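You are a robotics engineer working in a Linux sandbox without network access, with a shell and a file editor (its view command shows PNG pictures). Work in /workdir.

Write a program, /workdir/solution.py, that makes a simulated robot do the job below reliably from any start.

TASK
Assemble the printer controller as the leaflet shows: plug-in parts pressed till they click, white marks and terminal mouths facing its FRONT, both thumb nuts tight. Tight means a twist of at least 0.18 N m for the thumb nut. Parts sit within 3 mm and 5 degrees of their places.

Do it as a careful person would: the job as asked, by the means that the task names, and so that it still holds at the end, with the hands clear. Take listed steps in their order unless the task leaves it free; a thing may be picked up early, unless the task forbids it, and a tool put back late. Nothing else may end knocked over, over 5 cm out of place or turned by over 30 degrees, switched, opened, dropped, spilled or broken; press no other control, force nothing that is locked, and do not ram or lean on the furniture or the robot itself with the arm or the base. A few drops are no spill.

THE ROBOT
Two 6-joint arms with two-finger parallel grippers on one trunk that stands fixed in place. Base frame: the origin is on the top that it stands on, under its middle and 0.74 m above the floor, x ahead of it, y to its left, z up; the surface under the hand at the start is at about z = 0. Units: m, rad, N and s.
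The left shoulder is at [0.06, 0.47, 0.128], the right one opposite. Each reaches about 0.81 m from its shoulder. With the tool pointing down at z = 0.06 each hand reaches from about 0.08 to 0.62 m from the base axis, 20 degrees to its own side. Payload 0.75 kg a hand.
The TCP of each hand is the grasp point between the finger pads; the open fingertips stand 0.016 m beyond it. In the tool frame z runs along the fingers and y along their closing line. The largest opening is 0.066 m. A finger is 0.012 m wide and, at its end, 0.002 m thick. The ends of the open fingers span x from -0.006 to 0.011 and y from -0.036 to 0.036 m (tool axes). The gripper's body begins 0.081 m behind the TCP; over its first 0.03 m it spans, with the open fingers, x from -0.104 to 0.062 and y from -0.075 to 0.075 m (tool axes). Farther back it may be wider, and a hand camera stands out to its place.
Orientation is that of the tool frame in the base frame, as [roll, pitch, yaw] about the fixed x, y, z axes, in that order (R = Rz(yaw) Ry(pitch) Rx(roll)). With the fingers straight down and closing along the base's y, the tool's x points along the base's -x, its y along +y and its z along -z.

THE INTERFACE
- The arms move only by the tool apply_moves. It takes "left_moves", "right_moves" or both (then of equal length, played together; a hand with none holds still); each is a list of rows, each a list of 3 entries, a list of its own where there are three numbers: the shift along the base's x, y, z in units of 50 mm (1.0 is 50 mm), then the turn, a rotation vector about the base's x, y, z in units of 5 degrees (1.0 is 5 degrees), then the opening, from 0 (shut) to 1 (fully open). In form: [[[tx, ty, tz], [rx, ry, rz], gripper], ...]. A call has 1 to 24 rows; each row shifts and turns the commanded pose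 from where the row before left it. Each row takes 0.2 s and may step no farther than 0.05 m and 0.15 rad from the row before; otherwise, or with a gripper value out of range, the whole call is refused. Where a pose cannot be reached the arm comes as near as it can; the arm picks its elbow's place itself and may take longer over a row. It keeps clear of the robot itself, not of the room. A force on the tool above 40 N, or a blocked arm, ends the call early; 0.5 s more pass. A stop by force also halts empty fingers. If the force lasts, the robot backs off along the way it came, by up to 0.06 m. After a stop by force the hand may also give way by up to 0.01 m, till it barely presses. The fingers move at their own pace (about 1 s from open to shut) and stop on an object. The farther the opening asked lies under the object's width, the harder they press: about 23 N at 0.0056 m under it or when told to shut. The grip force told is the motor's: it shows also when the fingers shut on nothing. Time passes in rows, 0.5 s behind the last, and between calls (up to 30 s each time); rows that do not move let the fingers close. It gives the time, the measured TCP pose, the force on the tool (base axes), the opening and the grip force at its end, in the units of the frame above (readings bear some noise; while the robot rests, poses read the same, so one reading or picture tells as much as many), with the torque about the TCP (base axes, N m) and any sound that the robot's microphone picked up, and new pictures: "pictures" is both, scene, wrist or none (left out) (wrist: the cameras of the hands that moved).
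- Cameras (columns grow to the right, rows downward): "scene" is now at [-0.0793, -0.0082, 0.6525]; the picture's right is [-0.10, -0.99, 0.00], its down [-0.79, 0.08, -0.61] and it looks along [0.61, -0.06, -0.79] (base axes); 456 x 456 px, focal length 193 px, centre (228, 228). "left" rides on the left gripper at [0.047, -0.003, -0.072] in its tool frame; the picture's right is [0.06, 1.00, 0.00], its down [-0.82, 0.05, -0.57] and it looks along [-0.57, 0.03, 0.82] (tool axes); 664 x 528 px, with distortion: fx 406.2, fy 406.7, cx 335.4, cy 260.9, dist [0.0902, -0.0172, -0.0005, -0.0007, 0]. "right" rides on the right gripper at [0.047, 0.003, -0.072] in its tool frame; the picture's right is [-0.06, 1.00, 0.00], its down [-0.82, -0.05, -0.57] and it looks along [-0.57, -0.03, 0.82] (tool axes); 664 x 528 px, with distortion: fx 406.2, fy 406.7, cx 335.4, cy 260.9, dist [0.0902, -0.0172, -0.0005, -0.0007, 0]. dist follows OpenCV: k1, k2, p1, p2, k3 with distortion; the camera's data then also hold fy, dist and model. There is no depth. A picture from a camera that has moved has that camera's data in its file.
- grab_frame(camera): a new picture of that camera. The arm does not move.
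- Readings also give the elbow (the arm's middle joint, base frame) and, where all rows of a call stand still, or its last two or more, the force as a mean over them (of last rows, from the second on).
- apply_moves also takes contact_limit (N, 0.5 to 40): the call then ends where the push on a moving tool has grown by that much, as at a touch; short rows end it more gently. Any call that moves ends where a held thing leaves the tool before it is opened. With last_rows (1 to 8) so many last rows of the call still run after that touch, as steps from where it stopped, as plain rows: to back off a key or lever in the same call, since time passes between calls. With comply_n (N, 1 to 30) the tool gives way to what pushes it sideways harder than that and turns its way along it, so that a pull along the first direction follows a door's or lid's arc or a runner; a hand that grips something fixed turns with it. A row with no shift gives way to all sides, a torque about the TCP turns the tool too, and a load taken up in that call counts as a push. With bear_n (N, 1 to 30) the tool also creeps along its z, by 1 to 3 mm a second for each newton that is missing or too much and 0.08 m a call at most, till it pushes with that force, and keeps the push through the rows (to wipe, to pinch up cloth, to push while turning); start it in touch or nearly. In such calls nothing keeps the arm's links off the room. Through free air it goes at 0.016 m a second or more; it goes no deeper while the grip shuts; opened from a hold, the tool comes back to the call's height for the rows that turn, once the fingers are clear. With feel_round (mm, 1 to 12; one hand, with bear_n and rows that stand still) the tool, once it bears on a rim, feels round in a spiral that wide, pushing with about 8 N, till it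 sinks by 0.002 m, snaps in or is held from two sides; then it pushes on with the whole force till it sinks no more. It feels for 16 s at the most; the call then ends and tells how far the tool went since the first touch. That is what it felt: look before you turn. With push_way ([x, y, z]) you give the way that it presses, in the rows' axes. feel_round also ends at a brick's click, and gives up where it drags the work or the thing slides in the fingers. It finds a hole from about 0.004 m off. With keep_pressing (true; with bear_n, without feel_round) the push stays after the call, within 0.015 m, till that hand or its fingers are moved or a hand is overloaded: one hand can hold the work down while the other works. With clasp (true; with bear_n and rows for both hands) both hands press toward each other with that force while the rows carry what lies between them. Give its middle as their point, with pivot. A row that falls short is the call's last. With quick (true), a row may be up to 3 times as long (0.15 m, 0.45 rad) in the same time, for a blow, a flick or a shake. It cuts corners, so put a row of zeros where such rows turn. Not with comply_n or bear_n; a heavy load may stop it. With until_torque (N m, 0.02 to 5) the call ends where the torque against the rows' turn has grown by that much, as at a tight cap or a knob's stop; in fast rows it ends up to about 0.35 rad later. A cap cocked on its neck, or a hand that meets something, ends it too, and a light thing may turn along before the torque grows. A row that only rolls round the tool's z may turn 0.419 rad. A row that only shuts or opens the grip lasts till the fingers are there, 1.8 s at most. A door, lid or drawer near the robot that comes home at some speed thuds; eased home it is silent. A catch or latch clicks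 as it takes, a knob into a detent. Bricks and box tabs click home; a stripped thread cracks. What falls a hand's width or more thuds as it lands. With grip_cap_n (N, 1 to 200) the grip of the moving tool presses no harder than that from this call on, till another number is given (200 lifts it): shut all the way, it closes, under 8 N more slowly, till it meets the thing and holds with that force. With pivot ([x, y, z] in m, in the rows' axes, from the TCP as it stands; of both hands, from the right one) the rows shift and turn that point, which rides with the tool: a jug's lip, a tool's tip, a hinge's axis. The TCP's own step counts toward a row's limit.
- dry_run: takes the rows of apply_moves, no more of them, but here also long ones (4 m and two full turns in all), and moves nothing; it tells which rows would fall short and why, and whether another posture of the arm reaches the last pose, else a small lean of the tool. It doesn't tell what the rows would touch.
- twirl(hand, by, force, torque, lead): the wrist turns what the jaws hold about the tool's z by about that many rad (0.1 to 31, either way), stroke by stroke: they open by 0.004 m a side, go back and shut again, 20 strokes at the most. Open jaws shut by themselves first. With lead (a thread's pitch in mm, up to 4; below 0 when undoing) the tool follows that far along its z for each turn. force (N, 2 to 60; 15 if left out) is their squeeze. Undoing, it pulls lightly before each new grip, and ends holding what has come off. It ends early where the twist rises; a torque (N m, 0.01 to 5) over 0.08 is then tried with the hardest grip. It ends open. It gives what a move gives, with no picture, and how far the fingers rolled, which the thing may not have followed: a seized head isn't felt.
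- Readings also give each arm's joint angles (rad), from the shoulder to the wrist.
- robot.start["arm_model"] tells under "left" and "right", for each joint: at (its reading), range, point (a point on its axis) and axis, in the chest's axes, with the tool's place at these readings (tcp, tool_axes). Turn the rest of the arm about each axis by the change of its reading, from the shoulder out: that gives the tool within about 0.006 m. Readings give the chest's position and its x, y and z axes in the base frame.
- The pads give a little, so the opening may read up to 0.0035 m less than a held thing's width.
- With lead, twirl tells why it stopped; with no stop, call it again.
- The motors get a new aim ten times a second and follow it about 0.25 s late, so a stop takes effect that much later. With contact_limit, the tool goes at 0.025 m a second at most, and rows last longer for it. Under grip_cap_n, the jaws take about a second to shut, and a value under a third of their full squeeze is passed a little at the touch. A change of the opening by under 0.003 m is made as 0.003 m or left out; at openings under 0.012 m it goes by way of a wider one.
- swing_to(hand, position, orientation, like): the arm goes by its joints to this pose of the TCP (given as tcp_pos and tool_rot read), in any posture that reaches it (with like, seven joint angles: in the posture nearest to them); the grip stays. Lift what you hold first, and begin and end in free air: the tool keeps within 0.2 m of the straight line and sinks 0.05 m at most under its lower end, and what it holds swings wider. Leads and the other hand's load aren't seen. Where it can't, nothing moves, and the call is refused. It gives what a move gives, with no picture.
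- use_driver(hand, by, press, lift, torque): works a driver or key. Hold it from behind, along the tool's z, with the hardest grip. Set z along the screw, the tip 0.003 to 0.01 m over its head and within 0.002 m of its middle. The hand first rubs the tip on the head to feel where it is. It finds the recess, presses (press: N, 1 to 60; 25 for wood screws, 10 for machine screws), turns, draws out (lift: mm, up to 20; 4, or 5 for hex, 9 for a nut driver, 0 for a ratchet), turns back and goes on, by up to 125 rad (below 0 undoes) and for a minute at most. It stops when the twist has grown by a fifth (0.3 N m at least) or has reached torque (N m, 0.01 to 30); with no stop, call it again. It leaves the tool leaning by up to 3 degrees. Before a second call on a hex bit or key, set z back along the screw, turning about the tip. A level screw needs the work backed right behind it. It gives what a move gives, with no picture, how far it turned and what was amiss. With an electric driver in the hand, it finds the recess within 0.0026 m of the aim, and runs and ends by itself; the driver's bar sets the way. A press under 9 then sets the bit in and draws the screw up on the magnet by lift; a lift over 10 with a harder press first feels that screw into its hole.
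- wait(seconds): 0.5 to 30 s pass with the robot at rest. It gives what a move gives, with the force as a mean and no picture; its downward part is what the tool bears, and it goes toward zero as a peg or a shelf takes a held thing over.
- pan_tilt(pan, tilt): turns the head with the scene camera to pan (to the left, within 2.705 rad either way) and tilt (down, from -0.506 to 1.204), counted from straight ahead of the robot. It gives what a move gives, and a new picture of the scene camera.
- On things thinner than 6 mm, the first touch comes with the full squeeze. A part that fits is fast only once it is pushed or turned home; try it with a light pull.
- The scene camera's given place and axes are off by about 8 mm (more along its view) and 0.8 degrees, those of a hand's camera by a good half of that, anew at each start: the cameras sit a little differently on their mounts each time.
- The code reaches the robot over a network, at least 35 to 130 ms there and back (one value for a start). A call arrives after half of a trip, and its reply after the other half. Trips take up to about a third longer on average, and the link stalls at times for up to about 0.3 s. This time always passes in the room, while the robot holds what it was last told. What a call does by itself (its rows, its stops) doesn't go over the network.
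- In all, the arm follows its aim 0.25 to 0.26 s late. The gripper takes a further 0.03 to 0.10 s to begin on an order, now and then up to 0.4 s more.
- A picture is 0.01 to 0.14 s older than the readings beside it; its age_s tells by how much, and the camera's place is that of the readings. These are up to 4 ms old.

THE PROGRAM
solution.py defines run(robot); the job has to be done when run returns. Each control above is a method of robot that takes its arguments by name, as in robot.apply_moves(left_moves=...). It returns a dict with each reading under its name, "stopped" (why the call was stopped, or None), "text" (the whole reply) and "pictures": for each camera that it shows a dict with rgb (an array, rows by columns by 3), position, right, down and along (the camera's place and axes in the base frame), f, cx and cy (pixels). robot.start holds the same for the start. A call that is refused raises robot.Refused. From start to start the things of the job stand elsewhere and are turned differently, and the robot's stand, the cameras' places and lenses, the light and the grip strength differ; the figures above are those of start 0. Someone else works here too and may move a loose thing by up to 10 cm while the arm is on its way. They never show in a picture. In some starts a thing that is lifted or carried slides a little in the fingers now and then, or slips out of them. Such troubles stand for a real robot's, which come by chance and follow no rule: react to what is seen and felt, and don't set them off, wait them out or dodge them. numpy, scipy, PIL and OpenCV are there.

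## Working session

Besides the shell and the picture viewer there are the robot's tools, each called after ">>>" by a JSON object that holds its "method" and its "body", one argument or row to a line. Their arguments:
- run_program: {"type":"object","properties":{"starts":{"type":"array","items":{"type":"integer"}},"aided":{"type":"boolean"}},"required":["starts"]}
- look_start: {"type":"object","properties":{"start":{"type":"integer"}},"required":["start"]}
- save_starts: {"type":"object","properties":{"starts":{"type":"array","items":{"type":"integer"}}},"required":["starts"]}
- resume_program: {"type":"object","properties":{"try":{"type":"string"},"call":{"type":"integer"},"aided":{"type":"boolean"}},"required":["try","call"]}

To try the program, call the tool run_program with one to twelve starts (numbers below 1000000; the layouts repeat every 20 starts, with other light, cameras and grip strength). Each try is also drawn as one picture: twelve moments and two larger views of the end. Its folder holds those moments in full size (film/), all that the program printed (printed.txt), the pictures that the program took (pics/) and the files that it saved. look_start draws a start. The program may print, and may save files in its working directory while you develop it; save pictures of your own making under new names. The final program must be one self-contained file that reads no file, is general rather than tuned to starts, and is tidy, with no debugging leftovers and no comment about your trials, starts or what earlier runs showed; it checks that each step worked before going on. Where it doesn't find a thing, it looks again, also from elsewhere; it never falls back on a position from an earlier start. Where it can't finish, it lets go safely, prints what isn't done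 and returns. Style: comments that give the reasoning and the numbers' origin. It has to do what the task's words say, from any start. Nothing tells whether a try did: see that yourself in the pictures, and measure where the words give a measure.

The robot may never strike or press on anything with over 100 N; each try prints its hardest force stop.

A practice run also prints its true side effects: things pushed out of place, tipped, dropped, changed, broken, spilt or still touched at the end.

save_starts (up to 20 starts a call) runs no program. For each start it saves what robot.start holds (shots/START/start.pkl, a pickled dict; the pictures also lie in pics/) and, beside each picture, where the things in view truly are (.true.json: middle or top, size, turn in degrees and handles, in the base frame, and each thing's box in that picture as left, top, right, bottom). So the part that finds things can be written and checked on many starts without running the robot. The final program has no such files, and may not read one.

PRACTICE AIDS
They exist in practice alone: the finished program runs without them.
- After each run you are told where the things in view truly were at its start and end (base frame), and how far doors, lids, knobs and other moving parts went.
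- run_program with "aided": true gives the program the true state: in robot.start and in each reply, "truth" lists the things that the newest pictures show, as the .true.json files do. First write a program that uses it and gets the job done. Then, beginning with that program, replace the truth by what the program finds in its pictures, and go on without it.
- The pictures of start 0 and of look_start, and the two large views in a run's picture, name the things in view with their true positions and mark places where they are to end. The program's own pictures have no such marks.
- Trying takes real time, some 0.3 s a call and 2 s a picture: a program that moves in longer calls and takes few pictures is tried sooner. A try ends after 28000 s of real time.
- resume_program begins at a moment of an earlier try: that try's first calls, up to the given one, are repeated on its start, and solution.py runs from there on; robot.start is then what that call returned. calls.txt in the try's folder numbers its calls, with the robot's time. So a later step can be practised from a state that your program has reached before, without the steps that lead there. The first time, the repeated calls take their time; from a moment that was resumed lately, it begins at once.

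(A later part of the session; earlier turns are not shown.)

```bash
cd /workdir; wc -l src/*.py; cat src/m_job.py
```

```text
   129 src/a_math.py
   127 src/b_solid.py
    87 src/c_models.py
   238 src/d_view.py
    69 src/e_overview.py
   133 src/f_calibration.py
    84 src/g_room.py
   292 src/h_arm.py
   345 src/i_parts.py
   228 src/j_grasps.py
   232 src/k_bench.py
   621 src/m_job.py
  2585 total


# -------------------------------------------------------------------- job

class Seat:
    """A part's place: x, y and z in mm from the middle of the board's top.

    entry is how far above that the part first meets the socket's rim or the stud's end.
    """

    def __init__(self, kind, x, y, z, entry):
        self.kind, self.on_board, self.entry = kind, pose(p=np.array([x, y, z]) * MM), entry * MM


BOARD_ON_CHASSIS = pose(p=.016 * Z)
# In the leaflet's order. Within its step 4 the red fuse goes first: the blue one would be in the leaning hand's way.
SEATS = ([Seat(MAIN_BOARD, 0, 0, 0, 52)] + [Seat(DRIVER, *socket, 1.5, 5.5) for socket in DRIVER_SOCKETS]
         + [Seat(RED_FUSE, *RED_SOCKET, 1.5, 6), Seat(BLUE_FUSE, *BLUE_SOCKET, 1.5, 6), Seat(MODULE, *MODULE_SOCKET, 1.5, 5.5)]
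         + [Seat(TERMINAL, *socket, .8, 6.7) for socket in TERMINAL_SOCKETS]
         + [Seat(PILLAR, *stud, 0, 50) for stud in STUDS] + [Seat(FAN_BRIDGE, 0, 40, 34, 16)]
         + [Seat(NUT, *stud, 38, 12) for stud in STUDS])
LARGE = {MAIN_BOARD: "board", FAN_BRIDGE: "bridge"}
CATCH = 3 * MM      # a plug sinks freely into its socket till it is this far from home
TWIST = .25         # N m as read: the 0.18 asked for, 0.04 of the joint's friction and some to spare
STROKE = 2.8        # rad to either side, of the last joint's 3.05


def askew(height):
    """Poses of a plate that has slid down one stud, but is still this high on the other, or half as high."""
    return [pose(about(Y, side * up / (STUDS[1][0] * MM)), up * Z) for side in (-1, 1) for up in (height / 4, height / 2)]


class Job(Bench):
    """The assembly, seat by seat. Each move begins with a fresh look, so any of them can simply be done again."""

    def __init__(self, robot):
        super().__init__(robot)
        self.done, self.racks = [], {}
        self.move = None        # the move whose part is in the fingers
        self.focus = None       # the kind and the place last worked on: where to look after a mishap
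        # Of the seat now being filled:
        self.offered = False    # whether a part may be in it
        self.presses = 0        # full presses on its plug
        self.tight = False      # whether its nut has borne the full twist
        self.handled = []       # places where its parts were put down or gave trouble, and what that counts

    @property
    def snapped(self):
        return any(arm.snaps for arm in self.arms.values())

    # ---- seeing

    def place_of(self, seat):
        """Sockets are where the board has come to lie; the studs belong to the chassis."""
        board = self.mounted[0][1] if seat.kind in PLUGS else BOARD_ON_CHASSIS
        return self.places["chassis"] @ board @ seat.on_board

    def sight_seat(self, seat, shots):
        """The seat's pose as these pictures have it, which takes in the small errors of the arm that took them.

        The board has some play in the chassis, so only the one that bears the seat is fitted.
        """
        chassis, whole = self.places["chassis"], self.solid_of("chassis")
        leeway = (.005, .005, .001, .003, .003, .03)
        fit = Fit(whole, shots, chassis, (12, 8, 5, 3), leeway)
        trace("chassis", T=fit.T, T0=chassis, agreed=fit.agreed, count=fit.count)  #dev
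        if fit.count < 150:     # hidden by what the hand holds
            return self.place_of(seat)
        if fit.agreed < .35:
            raise Trouble("the chassis is not where it was")
        things = [CHASSIS] + [moved(kind.pieces, T) for kind, T in self.mounted]
        solid = Solid(things.pop(int(seat.kind in PLUGS)), 1.2, sum(things, []))
        fine = Fit(solid, shots, fit.T, (4, 3, 2), (.001, .001, .0004, .002, .002, .005))
        trace("chassis", T=fine.T, T0=fit.T, agreed=fine.agreed, count=fine.count)  #dev
        self.places["chassis"] = flat(*fit.T[:2, 3], KIT_TOP, yaw_of(fit.T))
        return (fine.T if fine.count > 100 and fine.agreed > .5 else fit.T) @ inv(self.places["chassis"]) @ self.place_of(seat)

    def choose(self, kind):
        """A loose part of this kind, freshly seen from near by; best the one last handled."""
        if kind in LARGE:
            return Part(kind, self.find_again(LARGE[kind]))
        searches = self.searches(kind)
        for _ in range(60):
            known = [part for part in self.parts if part.kind is kind]
            if known:
                part = max(known, key=lambda part: part.agreed + part.worth / 2 - part.tilt / 4 + self.urgency(part))
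                part = self.inspect(part.middle, kind)
                if part:
                    return part
            elif look := next(searches, None):
                try:
                    look()
                except Trouble as trouble:
                    print(f"a look is left out: {trouble}")
            else:
                break
        # It has to be somewhere: on something of its own colour, little but its edges speaks for it.
        likely = [part for _, _, part in self.hints if part.kind is kind and part.agreed > .55 and part.worth > .02]
        if not likely:
            raise Hopeless(f"no {kind.name} is to be found")
        return max(likely, key=lambda part: part.agreed)

    def on_board(self, part):
        return (abs(app(inv(self.places["chassis"]), part.middle)[:2]) < [.1, .066]).all()

    def urgency(self, part):
        """A part that lies on the board goes first, then one that was just put down; one that gave trouble goes last."""
        return 4 * self.on_board(part) + sum(worth for point, worth in self.handled if norm(point - part.middle) < .02)

    def see_held(self):
        """Look how the part sits in the fingers; returns the picture without the part's pixels."""
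        move = self.move
        arm, shot = move.arm, move.arm.look()
        if arm.width < move.width - 4 * MM:
            raise Trouble(f"the {move.kind.name} has slipped")
        if not move.compare(shot):
            raise Trouble(f"it is unclear how the {move.kind.name} sits in the fingers")
        shot.hide(move.kind.pieces, inv(arm.mount) @ move.held)
        arm.load = app(move.held, move.kind.skin)
        return shot

    # ---- taking and putting

    def backed_off(self, move, tool, by):
        """The tool pose drawn back along the fingers till their ends are this far short of the part."""
        points = app(move.held, move.kind.skin)
        return tool @ pose(p=(points[norm(points[:, :2]) < .025, 2].min() - TIP[2] - by) * Z)

    def grip(self, part, move):
        """Go to the part, look once more, since it may have been moved meanwhile, and close on it."""
        arm, kind = move.arm, move.kind
        self.make_way_for(arm)
        arm.set_opening(move.width + 2 * move.gap)
        arm.travel(self.room(), arm.joints_for(self.backed_off(move, move.start @ move.grasp, .02)))
        fit = Fit(kind.solid, [arm.look()], move.start, (6, 4, 3, 2), (.0007, .02))
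        trace("before", T=fit.T, T0=move.start, agreed=fit.agreed, count=fit.count)  #dev
        if fit.agreed < .35:
            raise Trouble(f"the {kind.name} is not where it was")
        tool = fit.T @ move.grasp
        near = self.backed_off(move, tool, .004)
        arm.slide_to(near, .006)
        arm.settle(near, up=3 * MM)
        for T in blend(near, tool, [.6, 1]):
            arm.slide_to(T, .004)
        arm.settle(tool, side=1.2 * MM, tries=5)
        arm.opening = 0
        shot = arm.look()
        miss = gap_between(inv(arm.tool) @ fit.T, move.held, TIP) * [1, 0, 1, 0, 1, 0]
        trace("gripped", width=arm.width, due=move.width, slip=miss)  #dev
        if not move.fits_fingers or norm(miss[:3]) > 5 * MM:
            self.let_go(move, move.gap)
            raise Trouble(f"the fingers missed the {kind.name}")
        move.held = nudge(move.held, miss, TIP)
        move.memorise(shot)
        arm.load, self.move = app(move.held, kind.skin), move
        self.parts = [other for other in self.parts if other is not part]
        self.absent = LARGE.get(kind)

    def let_go(self, move, gap):
        arm, tool = move.arm, move.arm.tool
        arm.push(0)
        arm.set_opening(max(move.width, arm.width) + 2 * gap)
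        arm.load, self.move = np.zeros((0, 3)), None
        if abs(app(inv(tool), arm.tool[:3, 3])[1]) > gap / 2:
            # The freed arm has sprung aside, and a finger that rubs on the part would take it along.
            arm.settle(tool, side=MM, up=5 * MM, tries=5)
        arm.slide_to(self.backed_off(move, arm.tool, .006), .005)

    def best_end(self, ends, extra=0):
        """Of these poses of the part, the one that suits the hand best as it now holds it; None if none will do."""
        move = self.move
        tools = ends @ inv(move.held)
        cost = (hand_cost(self.room(), tools, np.full(len(ends), move.width + 2 * RELEASE_GAP)) + reach_cost(move.arm, tools)
                + extra - .3 * (norm(gap_between(ends, move.end, move.end[:3, 3])[:, 3:]) < .1))
        return cost.argmin() if np.isfinite(cost.min()) else None

    def somewhere(self):
        """Where to put the held part down if it can't go where it was meant to."""
        move = self.move
        if move.kind in LARGE:
            ends = self.racks[LARGE[move.kind]] @ move.kind.alike
            return ends[self.best_end(ends) or 0]
        rests = [(release, 1 - tipping + tilt) for rest, tipping in move.kind.rests for release, tilt in move.kind.releases(rest, tipping)]
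        rests.append((move.kind.on_floor((move.arm.tool @ move.held)[:3, :3]), 3))
        rests.append((move.kind.on_floor(DOWN @ move.held[:3, :3]), 4))
        places = [flat(*spot, yaw) for spot in self.spots() for yaw in np.arange(12) * 30 * DEG]
        ends = np.array([place @ rest for place in places for rest, _ in rests])
        k = self.best_end(ends, np.tile([cost for _, cost in rests], len(places)))
        return move.start if k is None else ends[k]

    def set_down(self, end, watching=True):
        move = self.move
        arm = move.arm
        arm.travel(self.room(), arm.joints_for(shifted(end, .025 * Z) @ inv(move.held)))
        if watching:
            self.see_held()
            # Where a slide has brought the fingers too near the floor, the part may drop a little.
            ends = shifted(end, np.arange(4)[:, None] * MM * Z)
            k = self.best_end(ends, np.arange(4))
            if k is None:
                raise Trouble(f"the {move.kind.name} has turned in the fingers")
            end = ends[k]
        tool = end @ inv(move.held)
        arm.slide_to(shifted(tool, .006 * Z), .005)
        arm.settle(shifted(tool, .005 * Z), side=2 * MM, up=2 * MM)
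        arm.slide_to(shifted(tool, -MM * Z), .002)
        arm.settle(shifted(tool, -.5 * MM * Z), side=2 * MM, tries=3)
        self.let_go(move, GAPS[0])
        self.leave(move.kind, end)
        self.handled.append((app(end, move.kind.middle), 2))
        arm.withdraw(self.room())

    def leave(self, kind, T):
        """Note that a part now lies loose about here."""
        self.focus = kind, app(T, kind.middle)
        if kind in LARGE:
            self.places[LARGE[kind]], self.absent = T, None
        else:
            self.parts.append(Part(kind, T))

    # ---- seating

    def line_up(self, seat):
        """Bring the part just over its seat, looking at both on the way down; returns the part's pose when seated."""
        move, place = self.move, self.place_of(seat)
        arm, turn = move.arm, None
        # The first look is from above the studs' ends, in case the chassis has been moved.
        for height in (max(.056 - seat.on_board[2, 3], seat.entry + .012), seat.entry + .004, seat.entry + .004):
            held, k = move.held, self.best_end(shifted(place, 2 * MM * Z) @ move.kind.turns)
            if k is None:
                raise Trouble(f"the {move.kind.name} cannot be seated as it is held")
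            first, turn, move.end = turn is None, move.kind.turns[k], place @ move.kind.turns[k]
            tools = shifted(move.end, np.linspace(height, seat.entry + .004, 8)[:, None] * Z) @ inv(held)
            tool = tools[arm.usable(arm.joints_for(tools), -.1).argmax()]
            if norm(tool[:3, 3] - arm.tool[:3, 3]) > .005 or first:
                arm.travel(self.room(), arm.joints_for(tool))
            if not first:
                arm.settle(tool, held[:3, 3], up=1.5 * MM)
            seen = self.sight_seat(seat, [self.see_held()])
            shift, place = norm(seen[:3, 3] - place[:3, 3]), seen
            if not first and move.held is held and shift < 2 * MM:
                break
        return place @ turn

    def enter(self, seat, aside):
        """Lower the part into its socket or onto its stud, aiming this far aside; whether it went in."""
        move = self.move
        arm, move.end = move.arm, shifted(self.line_up(seat), aside)
        tool = shifted(move.end, (seat.entry + .002) * Z) @ inv(move.held)
        arm.settle(tool, app(move.held @ inv(move.end), move.foot), side=.4 * MM, tries=10)
        self.note("hover")  #dev
        self.offered = True
        arm.slide_to(shifted(tool, -.006 * Z), .002)
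        self.note("lowered")  #dev
        if seat.kind is NUT:
            arm.slide_to(shifted(tool, -.009 * Z), .002)
            arm.push(2)
            self.note("borne")  #dev
            return move.offset[2] < seat.entry - 3 * MM
        # On the rim it would stay at the entry, but for the hand's give of about 0.1 mm a newton.
        inside = seat.entry - (1.7 * MM if seat.kind in PLUGS else 3.5 * MM)
        for options in [{"rows": 6}] + [{"feel_round": 2.5}] * (seat.kind is not MAIN_BOARD):
            if move.offset[2] > inside - MM:
                arm.bear(5, **options)
                self.note("borne")  #dev
            if move.offset[2] < inside or arm.snaps:
                break
        else:
            return False
        if seat.kind in LARGE:      # with only one hole on its stud it has turned in the fingers
            self.see_held()
            return angle((arm.tool @ move.held)[:3, 2], Z) < 4 * DEG and norm(move.offset[:2]) < 4.5 * MM
        # Beside its socket a plug would sink, too, and deeper.
        return arm.snaps or norm(move.offset[:2]) < 4.5 * MM and (move.offset[2] > -MM or seat.kind is PILLAR)

    def note(self, what):  #dev
        move = self.move; C = pose(self.places["chassis"][:3, :3], move.end[:3, 3])  #dev
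        trace("state", what=what, T=inv(C) @ move.arm.tool @ move.held @ inv(move.end) @ C, text=move.arm.reply["text"], stopped=move.arm.reply["stopped"])  #dev

    def turned_about_foot(self, turn):
        return nudge(self.move.arm.tool, np.r_[0, 0, 0, turn], self.move.foot + self.move.offset)
< truncated lines 296-339 >
...  self.note("over")  #dev
            arm.bear(4, rows=6)
            self.note("down")  #dev

    def stays_on_nut(self, since):
        """Fingers that slip round a nut soon wander off it."""
        arm = self.move.arm
        return arm.width > self.move.width - 3.5 * MM and norm((arm.tool - since)[:2, 3]) < 4 * MM

    def tighten(self):
        """Go on in small steps and read the twist after each, as with a torque wrench; whether it was reached."""
        arm = self.move.arm
        start, twists = arm.tool, []
        while len(twists) < 14 and arm.q[5] < STROKE + .15 and self.stays_on_nut(start):
            arm.roll(.04)
            twists.append(arm.twist)
            trace("twist", twist=arm.twist, q=arm.q[5], lag=arm.slack[5], width=arm.width, off=(arm.tool - start)[:3, 3])  #dev
            # Single readings scatter by 0.03 N m.
            if len(twists) > 2 and np.mean(twists[-3:]) > TWIST:
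                return True
        return False

    def screw_down(self):
        """Turn the nut, stroke by stroke, till it bears the twist. It takes about six turns.

        The last joint alone does it, nearly a turn a stroke: the robot's own twirl lets the soft arm wander off the nut.
        """
        move = self.move
        arm, axis, turned = move.arm, move.end[:3, 3].copy(), 0
        for _ in range(14):
            if turned < 2 * np.pi:      # till the thread has surely taken
                arm.push(2)
            grips = [arm.tool]
            while arm.q[5] < STROKE - .1:
                before = arm.q[5]
                snug = arm.roll(min(STROKE - before, .7), .14, until_torque=.16)
                turned += arm.q[5] - before
                if not self.stays_on_nut(grips[-1]):
                    break
                grips.append(arm.tool)
                if snug:
                    self.tight = self.tighten()
                    if self.tight:
                        return
                    break
            # The soft arm yields to the shut fingers, so each grip tells where the nut lies along its closing line.
            across = np.array(grips)[:, :2, 1]
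            misses = np.sum(across * (np.array(grips)[:, :2, 3] - axis[:2]), 1)
            axis[:2] += np.linalg.solve(across.T @ across + .5 * np.eye(2), across.T @ misses)
            trace("stroke", turned=turned, axis=axis - move.end[:3, 3], grips=len(grips), misses=misses)  #dev
            arm.set_opening(move.width + .02)
            for back in (-STROKE - arm.q[5], 0):
                arm.hang_free()
                # The fingers' ends stay 7 mm above the bridge, level with the knob's lower part.
                level = turn_onto(arm.tool[:3, 2], -Z) @ arm.tool[:3, :3]
                tool = pose(level, axis + (TIP[2] + .007) * Z - (not back) * level @ NUT_AXIS)
                if not back or norm((tool - arm.tool)[:2, 3]) > 2.5 * MM or arm.tool[2, 3] < tool[2, 3] - 3 * MM:
                    arm.settle(tool, side=.8 * MM, up=2 * MM, tries=5)
                if back:
                    arm.roll(back)
            arm.set_opening(0)
            self.note("regripped")  #dev
            if not move.fits_fingers:
                raise Trouble("the fingers missed the thumb nut")

    # ---- checking

    def sight_in_seat(self, seat):
        """The part that is in the seat or stands in its mouth, and the seat's pose as the same pictures have it."""
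        kind, nominal = seat.kind, self.place_of(seat)
        self.parts = [part for part in self.parts if norm(part.middle - app(nominal, kind.middle)) > .012]
        leans = pose(rot(grid(*[np.arange(-2, 3) * 7 * DEG] * 2, [0])))
        tries = [shifted(lean, CATCH * .7 * Z) for lean in leans[::1 if kind in FUSES else 12]] if kind in PLUGS else []
        tries += [pose(p=lift * Z) for lift in (0, CATCH, seat.entry)]
        if kind in LARGE:
            tries += [inv(nominal) @ self.places[LARGE[kind]]] + askew(seat.entry)
        if kind in (DRIVER, MODULE) and not self.snapped:       # back to front, a keyed plug stops short
            tries += [T @ HALF_TURN for T in tries]
        shots = []
        for _ in range(2):
            shots = self.close_shots(app(nominal, kind.middle), 2, .2 if kind in LARGE else .14, shots,
                                     [(kind.pieces, shifted(nominal, CATCH * Z))])
            clear = [copy.copy(shot) for shot in shots]
            for shot in clear:
                shot.hide(kind.pieces, inv(shot.T) @ nominal, 5)
            place = self.sight_seat(seat, clear)
            fit = max((Fit(kind.solid, shots, place @ T, (6, 4, 3, 2), (.001, .001, .002, .07, .07, .04), place[:3, 3]) for T in tries),
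                      key=lambda fit: fit.merit)
            part = Part(kind, fit.T, agreed=fit.agreed)
            if kind is TERMINAL and not self.snapped and mouths_ahead(fit.T, shots) < 0:
                part.T = fit.T @ HALF_TURN
            # An empty socket of the part's colour also fits its edges, but lacks the colour above the rim.
            colour = np.mean([e.merit(kind, fit.T[None, :3, :3], part.middle[None]) for e in self.evidence(shots)]) if kind in PLUGS else 0
            trace("result", T=inv(place) @ part.T, agreed=fit.agreed, off=app(inv(place), part.middle) - kind.middle, colour=colour)  #dev
            if fit.agreed > .47 and colour > -5:
                return part, place
            if colour < -20:
                break
        return None, place

    def check(self, seat):
        """Look at the seat. If its part is home, note that; if it only stands there, return it to be taken again."""
        kind, (part, place) = seat.kind, self.sight_in_seat(seat)
        if part is None:
            self.offered, self.absent = False, None
            raise Trouble(f"the {kind.name} is not in its seat")
        off, lean = app(inv(place), part.middle) - kind.middle, kind.apart(part.T, place)
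        # The pictures are good to about 2 mm in height and 5 degrees; a plug's snap is the surer sign.
        if kind in PLUGS:
            home = self.snapped and off[2] < CATCH and lean < 12 * DEG or self.presses > 3 and off[2] < MM and lean < 4 * DEG
        else:
            home = off[2] < 2 * MM and lean < 4 * DEG and (kind is not NUT or self.tight)
        if not home or norm(off[:2]) > 2.5 * MM:
            if kind in LARGE:
                self.leave(kind, part.T)
            else:
                self.parts.append(part)
            return part
        T = inv(place) @ flat(*part.T[:2, 3], place[2, 3], yaw_of(part.T)) if kind in LARGE else np.eye(4)
        self.mounted.append((kind, inv(self.places["chassis"]) @ self.place_of(seat) @ T))
        self.places.pop(LARGE.get(kind), None)
        self.absent = None
        self.done.append(seat)

    # ---- the steps

    def stands_in(self, part, seat):
        place = self.place_of(seat)
        off = app(inv(place), part.middle) - part.kind.middle
        return norm(off[:2]) < 4 * MM and off[2] < seat.entry - .5 * MM and part.kind.apart(part.T, place) < 25 * DEG

    def advance(self, seat, part, doubt):
        """Make one move of this part toward its seat."""
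        kind = seat.kind
        self.focus, started = (kind, part.middle), kind in PLUGS + [NUT] and self.stands_in(part, seat)
        move = plan_move(list(self.arms.values()), self.room([part, LARGE.get(kind)]), part, self.place_of(seat),
                         [] if started else self.spots(), doubt)
        if move is None:
            raise Trouble(f"there is no way to take the {kind.name}")
        trace("move", name=kind.name, cost=move.cost, side=move.arm.side, start=move.start, end=move.end, grasp=move.grasp, final=move.final, gap=move.gap, width=move.width, tilt=part.tilt)  #dev
        arm = move.arm
        self.offered = move.docked = started
        if not started:
            self.left.snaps = self.right.snaps = 0
        if kind is NUT and move.final:
            self.park(arm)      # it is to roll without a wobble
        if kind is MAIN_BOARD:
            # It will hide the chassis, so the empty hand looks first, from the very posture in which it will bring it.
            self.make_way_for(arm)
            arm.travel(self.room(), arm.joints_for(shifted(move.end, (seat.entry + .004) * Z) @ move.grasp), 8)
            self.sight_seat(seat, [arm.look()])
        self.grip(part, move)
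        if not started:
            lying = arm.tool
            arm.slide_to(shifted(lying, .02 * Z), .005)
            # Friction takes up to 16 mm of that. Pulling on would lift the chassis.
            if arm.tool[2, 3] < lying[2, 3] + 2.5 * MM and self.on_board(part):
                move.docked = True
                raise Trouble(f"the {kind.name} is caught")
            arm.withdraw(self.room())
            self.see_held()
            if not move.final:
                return self.set_down(move.end)
            self.insert(seat)
        elif kind is NUT:
            self.screw_down()
        else:
            arm.slide_to(self.turned_about_foot(rotvec(turn_onto((arm.tool @ move.held)[:3, 2], Z))), .002)
            self.note("righted")  #dev
            self.press()
        self.leave_seat()
        if kind is NUT:     # the twist may have turned the chassis a little
            self.find_again("chassis")

    def leave_seat(self):
        move = self.move
        if move.kind in LARGE:
            self.leave(move.kind, move.arm.tool @ move.held)
        self.focus = move.kind, app(move.arm.tool @ move.held, move.kind.middle)
        self.let_go(move, RELEASE_GAP)
        move.arm.withdraw(Room([(move.kind.pieces, shifted(move.end, CATCH * Z))], self.room()))

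    def get_clear(self):
        """Take the hands up, with what they hold unless it has gone or is in its seat."""
        move = self.move
        if move and move.docked:
            self.leave_seat()
        elif move and move.arm.width < min(move.width - 4 * MM, 2 * MM) + MM:
            move.arm.load, self.move = np.zeros((0, 3)), None
            self.leave(move.kind, flat(*(move.arm.tool @ move.held)[:2, 3], move.start[2, 3], yaw_of(move.arm.tool @ move.held)))
        for arm in self.arms.values():
            try:
                arm.withdraw(self.room())
            except Trouble as trouble:
                if len(arm.load) and "reach" not in str(trouble):
                    move.docked = True      # it is caught on something, and is let go next time
                raise

    def level_board(self):
        """A plug that jams in its socket's mouth takes the board up with it. If that sticks on the studs, push it down."""
        board = self.mounted[0][1]
        level, pieces = self.places["chassis"] @ board, sum((moved(kind.pieces, inv(board) @ T) for kind, T in self.mounted), [])
        shots, solid = self.close_shots(level[:3, 3], 2, .26, unlisted=[(pieces, shifted(level, .04 * Z))]), Solid(pieces, 2)
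        # It may also have risen at the front, turning about its rear edge.
        tries = [nudge(T, np.r_[0, 0, 0, tilt * X], .062 * Y) for T in [np.eye(4)] + askew(SEATS[0].entry) for tilt in (0, -10 * DEG)]
        fit = max((Fit(solid, shots, level @ T, (12, 8, 5, 3, 2), (.005, .05)) for T in tries), key=lambda fit: fit.merit)
        trace("level", tilt=angle(fit.T[:3, 2], Z) / DEG, agreed=fit.agreed)  #dev
        if fit.agreed < .5 or angle(fit.T[:3, 2], Z) < 3 * DEG:
            return
        arm, room = shots[0].arm, Room([(pieces, fit.T)], self.room())
        yaw, lean = grid(np.arange(12) * 30 * DEG, np.array([0, 15, 30]) * DEG).T
        tools = pose(about(Z, yaw) @ about(Y, lean) @ DOWN, app(fit.T, HEAT_SINK_TOP) + .008 * Z) @ pose(p=-TIP)
        cost = hand_cost(room, tools, np.zeros(len(tools))) + reach_cost(arm, tools)
        if np.isfinite(cost.min()):
            arm.set_opening(0)
            arm.travel(room, arm.joints_for(tools[cost.argmin()]))
            arm.bear(8, rows=20)
            arm.ease()
            arm.withdraw(room)

    def put_away(self):
        self.offered = False
        self.make_way_for(self.move.arm)
        self.move.compare(self.move.arm.look())
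        self.set_down(self.somewhere(), False)

    def recover(self):
        """After a mishap: get clear, empty the hand, and look again at all that may have changed."""
        self.get_clear()
        if SEATS[0] in self.done and all(kind is not FAN_BRIDGE for kind, _ in self.mounted):
            self.level_board()
        self.find_again("chassis")
        if self.move:
            self.put_away()
        elif self.focus and self.focus[0] not in LARGE and not self.offered:
            self.handled.append((self.focus[1], -.5))
            self.look_round(self.focus[1])

    def fill(self, seat):
        self.offered, self.presses, self.tight, self.handled = False, 0, False, []
        troubled = False
        for attempt in range(20):
            try:
                if troubled:
                    self.recover()
                    troubled = False
                part = self.check(seat) if self.offered else None
                if seat in self.done:
                    return
                # Three moves are the most that a part usually needs.
                self.advance(seat, part or self.choose(seat.kind), .3 * max(attempt - 2, 0))
            except (Trouble, self.robot.Refused) as trouble:
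                print(f"{seat.kind.name}: {trouble}")
                trace("trouble", text=str(trouble))  #dev
                troubled = True
        raise Hopeless(f"the {seat.kind.name} could not be seated")

    def prepare(self):
        for _ in range(3):
            try:
                self.look_over()
                shots = self.calibrate()
                self.find_again("chassis")
                self.racks = dict(self.places)
                return self.survey(*self.USUAL, shots=[shot for shot in shots if shot.arm is self.right])
            except (Trouble, self.robot.Refused) as trouble:
                print(f"looking round: {trouble}")
                trace("trouble", text=str(trouble))  #dev
        raise Hopeless("the kit could not be made out")

    def finish(self):
        """Leave the hands empty and clear."""
        for _ in range(3):
            try:
                self.get_clear()
                if self.move:
                    self.put_away()
                for arm in self.arms.values():
                    self.park(arm)
                return
            except (Trouble, self.robot.Refused) as trouble:
                print(f"clearing the hands: {trouble}")


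def run(robot):
    job = Job(robot)
    try:
        job.prepare()
        for seat in SEATS:
            job.fill(seat)
    except Hopeless as reason:
        print(f"Given up: {reason}.")
    finally:
        if job.leaflet is not None:
            job.finish()
        missing = [seat.kind.name for seat in SEATS if seat not in job.done]
        print("Not done: " + ", ".join(missing) if missing else "The controller is assembled.")
```

```bash
cd /workdir; cat src/h_arm.py
```

```text
# ------------------------------------------------------------------- arms

class Trouble(Exception):
    """A step did not work; it may be tried again."""


class Hopeless(Exception):
    """A step did not work in any of the ways tried."""


def read_pose(reply, side):
    return pose(Rotation.from_euler("xyz", reply[side + "_tool_rot"]).as_matrix(), reply[side + "_tcp_pos"])


def read_joints(reply, side):
    """The joint angles that fit both the angles read (to 0.5 mrad) and the pose read (0.07 mm, 0.8 mrad)."""
    mirror = [-1, 1, 1, -1, 1, -1] if side == "left" else 1
    q, T = np.delete(reply[side + "_joint angles"], 2) * mirror, read_pose(reply, side)
    trust = np.repeat([.5 / .07, .5 / .8], 3)
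    J, now = jacobian(side, q) * trust[:, None], fk(side, q)
    return q + np.linalg.solve(J.T @ J + np.eye(6), J.T @ (gap_between(T, now, now[:3, 3]) * trust))


def within_limits(q, spare):
    return ((q > Q_LOW + spare) & (q < Q_HIGH - spare)).all(-1)


PARKED = {side: ik(side, pose(DOWN, (.3, SHOULDER[side][1], .25))) for side in SHOULDER}


class Arm(Kinematics):
    """One arm, moved joint by joint.

    Each joint is a spring with friction: it stays where it is until its command
    leads it by more than its band. So the commands run one band ahead of the
    wanted path, and slack tracks how far each command now leads its joint.
    """
    OPEN = .066
    STIFFNESS = .6      # N for each mm that the command lies below the hand
    LOW = .05           # a travelling hand stays above any small part, seen or not

    def __init__(self, robot, side):
        super().__init__(side, inv(read_pose(robot.start, side)) @ given_pose(robot.start["pictures"][side]))
        self.robot, self.slack, self.aimed = robot, np.zeros(6), None
        self.opening, self.load, self.snaps = self.OPEN, np.zeros((0, 3)), 0
        self.barred = np.full((1, 5), 9.)      # postures that the robot would not go to
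        self.note(robot.start)

    def note(self, reply):
        self.reply, self.q = reply, read_joints(reply, self.side)
        self.width = reply[self.side + "_grip_width"]
        self.snaps += any(line.startswith("heard") and ("snap" in line or "click" in line) for line in reply["text"].splitlines())
        return reply

    @property
    def tool(self):
        return self.tool_at(self.q)

    @property
    def twist(self):
        """The torque against a clockwise roll of the tool, as seen from behind it."""
        return -read_pose(self.reply, self.side)[:3, 2] @ self.reply[self.side + "_ft_torque"]

    def from_barred(self, q):
        return norm(q[..., None, :5] - self.barred).min(-1)

    def usable(self, q, spare=0.):
        return within_limits(q, spare) & (self.from_barred(q) > .15)

    def skin(self):
        """Points on the hand and on what it holds, in the tool frame."""
        return np.vstack([hand_skin(max(self.width, self.opening)), self.load])

    def reach_out(self, q):
        return norm((fk(self.side, q)[..., :3, 3] - SHOULDER[self.side])[..., :2])

    def against_sag(self, q):
        """The command under which the arm, free of friction, hangs at these angles."""
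        return q - np.multiply.outer(self.reach_out(q), [0, .04, 0, 0, 0, 0]) - [0, 0, .009, 0, 0, 0]

    def send(self, aims, rest=0, **options):
        """Command these joint angles, one a row; rest rows stand still after them. Returns why it stopped, if it did.

        Rows are steps from the robot's last command. Its orientation is known
        exactly, as the sum of all rows: a roll about any other axis would wobble.
        """
        orders = self.against_sag(np.vstack([self.q + self.slack, aims]))
        T = fk(self.side, orders[0])
        if self.aimed is not None:
            orders += ik(self.side, pose(self.aimed, T[:3, 3] + HAND * (self.aimed[:, 2] - T[:3, 2]))) - orders[0]
        poses = [fk(self.side, orders[0])]
        for T in fk(self.side, orders[1:]):
            gap = gap_between(T, poses[-1], poses[-1][:3, 3])
            only_roll = norm(gap[:3]) < 1e-6 and angle(T[:3, 2], poses[-1][:3, 2]) < 1e-6
            parts = int(max(norm(gap[:3]) / .048, norm(gap[3:]) / (.4 if only_roll else .145))) + 1
            poses += list(blend(poses[-1], T, np.arange(1, parts + 1) / parts))
        poses += poses[-1:] * rest
        rows = [[((B[:3, 3] - A[:3, 3]) / .05).tolist(), (rotvec(B[:3, :3] @ A[:3, :3].T) / (5 * DEG)).tolist(),
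                 float(self.opening / self.OPEN)] for A, B in zip(poses, poses[1:])]
        for call in np.array_split(np.arange(len(rows)), (len(rows) - 1) // 24 + 1):
            reply = self.note(self.robot.apply_moves(**{self.side + "_moves": [rows[k] for k in call]}, **options))
            trace("send", side=self.side, aim=aims[-1], q=self.q, reply=reply["text"], stopped=reply["stopped"])  #dev
            if reply["stopped"] or "out of reach" in reply["text"]:
                # The robot now commands the pose that it has got to.
                self.aimed, self.slack = None, self.q - self.against_sag(self.q)
                return reply["stopped"] or "out of reach"
        self.aimed, self.slack = poses[-1][:3, :3], aims[-1] - self.q
        return None

    @property
    def band(self):
        """As measured with slow ramps; the shoulder's grows with the load on it."""
        return np.array([1.8, 20 * self.reach_out(self.q), 4.5, 1.2, 1.5, 2.5]) * .9e-3

    def follow(self, path, rest=1):
        """Go along a path of joint angles through free air."""
        aims, lead, before, last = [], self.slack, self.q, self.q
        for q in path:
            # Full lead is given to a joint that is to move by more than its jitter.
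            moving = ramp(abs(q - last), .0004, .0016)
            lead = lead + moving * (np.sign(q - last) * self.band - lead)
            last = np.where(moving > 0, q, last)
            aims.append(q + lead)
        stop = self.send(aims, rest)
        if stop == "out of reach":
            self.barred = np.vstack([self.barred, path[min(norm(path - self.q).argmin() + 1, len(path) - 1)][:5]])
        if stop:
            raise Trouble(f"the {self.side} arm was stopped: {stop}")
        # A joint that has just slid lies at the edge of its band, whatever was reckoned.
        slid = abs(self.q - before)
        self.slack += (lead - self.slack) * (.5 * ramp(slid, .001, .003) + .3 * ramp(slid, .01, .05))
        self.hang_free()

    def hang_free(self):
        """Note that the hand touches nothing: then no command can lead its joint by more than the band."""
        self.slack = np.clip(self.slack, -self.band, self.band)

    def line_to(self, T, pace=.012):
        """Joint angles along the straight way to a tool pose, pace m to a row and slowing at the end."""
        gap = gap_between(T, self.tool, self.tool[:3, 3])
        rows = int(max(norm(gap[:3]) / pace, norm(gap[3:]) / (8 * pace)) * 1.3) + 1
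        return self.joints_for(blend(self.tool, T, np.sin(np.arange(1, rows + 1) / rows * np.pi / 2)))

    def slide_to(self, T, pace=.012, rest=1):
        self.follow(self.line_to(T, pace), rest)

    def settle(self, T, point=.012 * Z, side=.8 * MM, up=1.2 * MM, tries=8):
        """Correct the joints until a point of the tool is where T has it, within so much sideways and up or down."""
        trust = .003 / np.array([.1 * MM, .1 * MM, .4 * MM, .005, .005, .005])
        owed = np.zeros(6)      # asked of the joints, but not done
        for _ in range(tries):
            gap = gap_between(T, self.tool, app(self.tool, point))
            trace("settle", miss=gap, t=self.reply["clock"])  #dev
            if norm(gap[:2]) < side and abs(gap[2]) < up and norm(gap[3:]) < DEG:
                return
            J = jacobian(self.side, self.q + self.errors[:6], point)
            # Friction accounts for 8 mm at most. Beyond that the hand leans on something, and must ease off.
            if norm(J[:3] @ owed) > .008:
                trace("blocked", owed=J[:3] @ owed, gap=gap)  #dev
                self.slack = self.slack + owed
                return self.push(0)
            J = J * trust[:, None]
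            goal = self.q + .6 * np.linalg.solve(J.T @ J + np.eye(6), J.T @ (gap * trust))
            self.follow(goal[None])
            owed += goal - self.q

    def bear(self, force, rows=5, to=None, **options):
        """Press straight down with this force, if need be while moving to another tool pose."""
        step = 0 if to is None else self.joints_for(to) - self.q
        self.send([self.q + self.slack + step] * rows, bear_n=force, push_way=[0, 0, -1], **options)
        self.slack = self.lead_down(force)

    def ease(self):
        """End a hard press. Friction now holds the hand down, so the commands hardly lead it."""
        self.bear(2)
        self.slack *= .4

    def lead_down(self, force):
        """By how much the commands lead the joints when the hand presses down with this force."""
        down = self.joints_for(shifted(self.tool, -MM * Z)) - self.q
        return np.clip(down / .0005, -1, 1) * self.band + down * force / self.STIFFNESS

    def push(self, force):
        """Press down lightly, or with no force cease to; unlike with bear, the command stays known."""
        self.send([self.q + (force > 0) * self.lead_down(force)], 1)

    def roll(self, by, pace=.35, **options):
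        """Turn the last joint alone, pace rad to a row; whether that was stopped."""
        turns = np.linspace(0, by, int(abs(by) / pace) + 2)[1:]
        return self.send(self.q + self.slack + turns[:, None] * np.eye(6)[5], 1, **options)

    def park(self, room):
        """Go out of the way. Pressing and feeling shift the robot's command unseen; a swing on the spot makes it known again."""
        self.travel(room, PARKED[self.side])
        T = fk(self.side, self.against_sag(PARKED[self.side]))
        self.note(self.robot.swing_to(hand=self.side, position=T[:3, 3].tolist(), like=list(self.reply[self.side + "_joint angles"]),
                                      orientation=Rotation.from_matrix(T[:3, :3]).as_euler("xyz").tolist()))
        self.aimed, self.slack = T[:3, :3], PARKED[self.side] - self.q
        self.hang_free()

    @property
    def parked(self):
        return abs(self.q - PARKED[self.side]).max() < .1

    def withdraw(self, room):
        """Rise till the hand, were it open, and its load have room all round."""
        tools = shifted(self.tool, np.arange(0, .12, .008)[:, None] * Z)
        tools = tools[:1 + np.cumprod(within_limits(self.joints_for(tools[1:]), -.25)).sum()]
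        points = app(tools, np.vstack([hand_skin(self.OPEN), self.skin()]))
        enough = room.clear(points, 8, 10) & (points[..., 2].min(1) > self.LOW)
        if not enough[0] and len(tools) > 1:
            self.slide_to(tools[enough.argmax() or -1], .008)

    def set_opening(self, opening):
        self.opening = min(opening, self.OPEN)
        self.send([self.q + self.slack])

    def look(self):
        self.send([self.q + self.slack], pictures="wrist")
        return Shot(self, self.reply["pictures"][self.side], self.q, self.width)

    def route(self, room, goal, margin):
        """A clear path to these joint angles: the straight one, else arched over things, else bent at random."""
        skin, rng = self.skin(), np.random.default_rng(0)
        ends = self.tool_at(np.array([self.q, goal]))
        low, high = (pick([self.q, goal, limit], 0) for pick, limit in ((np.min, Q_LOW), (np.max, Q_HIGH)))
        arch = np.array([0, -1, 0, 0, 1, 0])
        detours = [size * arch for size in (0, .08, .16, .25, .4)] + [
            size * (rng.normal(size=6) * [.6, .5, .7, .3, .5, 1] + .5 * arch) for size in np.linspace(.2, 1, 150)]

        def path(detour, count):
            t = np.linspace(0, 1, count + 1)[1:, None]
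            t = np.clip(t - np.sin(2 * np.pi * t) / (4 * np.pi), 0, 1)      # gentle start and stop
            across = np.clip((t - .5) * (1 + .4 * detour.any()) + .5, 0, 1)
            return np.clip(self.q + across * (goal - self.q) + np.minimum(1, 2.5 * np.sin(np.pi * t)) * detour, low, high)

        for detour in detours:
            way = np.vstack([ends[:1], self.tool_at(path(detour, 24))])
            turn = norm(rotvec(way[1:, :3, :3] @ inv(way[:-1])[:, :3, :3])).sum()
            rows = int(max(norm(np.diff(way[:, :3, 3], axis=0)).sum() / .03, turn / .11)) + 3
            if self.from_barred(path(detour, 3 * rows)).min() < min(.15, .95 * self.from_barred(self.q)):
                continue
            tools = self.tool_at(path(detour, 3 * rows))
            # Close to either end the hand may be as near to things as it is there.
            points, away = app(tools, skin), norm(tools[:, None, :3, 3] - ends[:, :3, 3])
            floor = np.minimum(self.LOW, (app(ends, skin)[..., 2].min(1) + away / 2 - .002).min(1))
            allowed = np.clip(2 ** np.floor(np.log2(away.min(1) / MM / 2 + 1)), 1, margin).astype(int)
            if (points[..., 2].min(1) > floor).all() and all(
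                    room.clear(points[allowed == m], m, m - .7).all() for m in np.unique(allowed)[::-1].tolist()):
                return path(detour, rows)
        return self.route(room, goal, margin // 2) if margin > 4 else None

    def travel(self, room, goal, margin=16):
        """Go to these joint angles; where the robot balks at a posture on the way, by another route."""
        for left in (2, 1, 0):
            path, known = self.route(room, goal, margin), len(self.barred)
            if path is None:
                raise Trouble(f"no clear way for the {self.side} arm")
            try:
                return self.follow(path)
            except Trouble:
                trace("balked", q=self.q, goal=goal, text=self.reply["text"])  #dev
                if len(self.barred) == known or not left or not self.usable(goal, -.1):
                    raise

    def look_from(self, room, postures, margin):
        """Pictures from these postures, the nearest first; those that cannot be got to are left out."""
        postures, shots = list(postures), []
        while postures:
            try:
                self.travel(room, postures.pop(self.effort(np.array(postures)).argmin()), margin)
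                shots.append(self.look())
            except Trouble as trouble:
                print(f"a look is left out: {trouble}")
        return shots

    def viewpoints(self, room, targets, distance, margin=16, seed=0):
        """Reachable, clear joint angles that show each target beyond the fingertips, and their cameras."""
        rng, n = np.random.default_rng(seed), len(targets)
        R = (about(Z, rng.uniform(-np.pi, np.pi, n)) @ about(X, rng.uniform(-20, 20, n) * DEG)
             @ about(Y, rng.uniform(-15, 35, n) * DEG) @ DOWN)
        ahead = app(self.mount, np.multiply.outer(distance, unit(np.array([0, -.25, 1]))))
        q = self.joints_for(pose(R, targets - (R @ ahead[..., None])[..., 0]))
        q = q[self.usable(q, .05)]
        points = app(self.tool_at(q), hand_skin(self.OPEN)[::3])
        q = q[room.clear(points, margin, 1.5 * margin) & (points[..., 2].min(1) > self.LOW)]
        return q, self.camera_at(q)

    def effort(self, q):
        return abs((q - self.q) * [1.5, 1.5, 1, .7, .7, .5]).max(-1)
```

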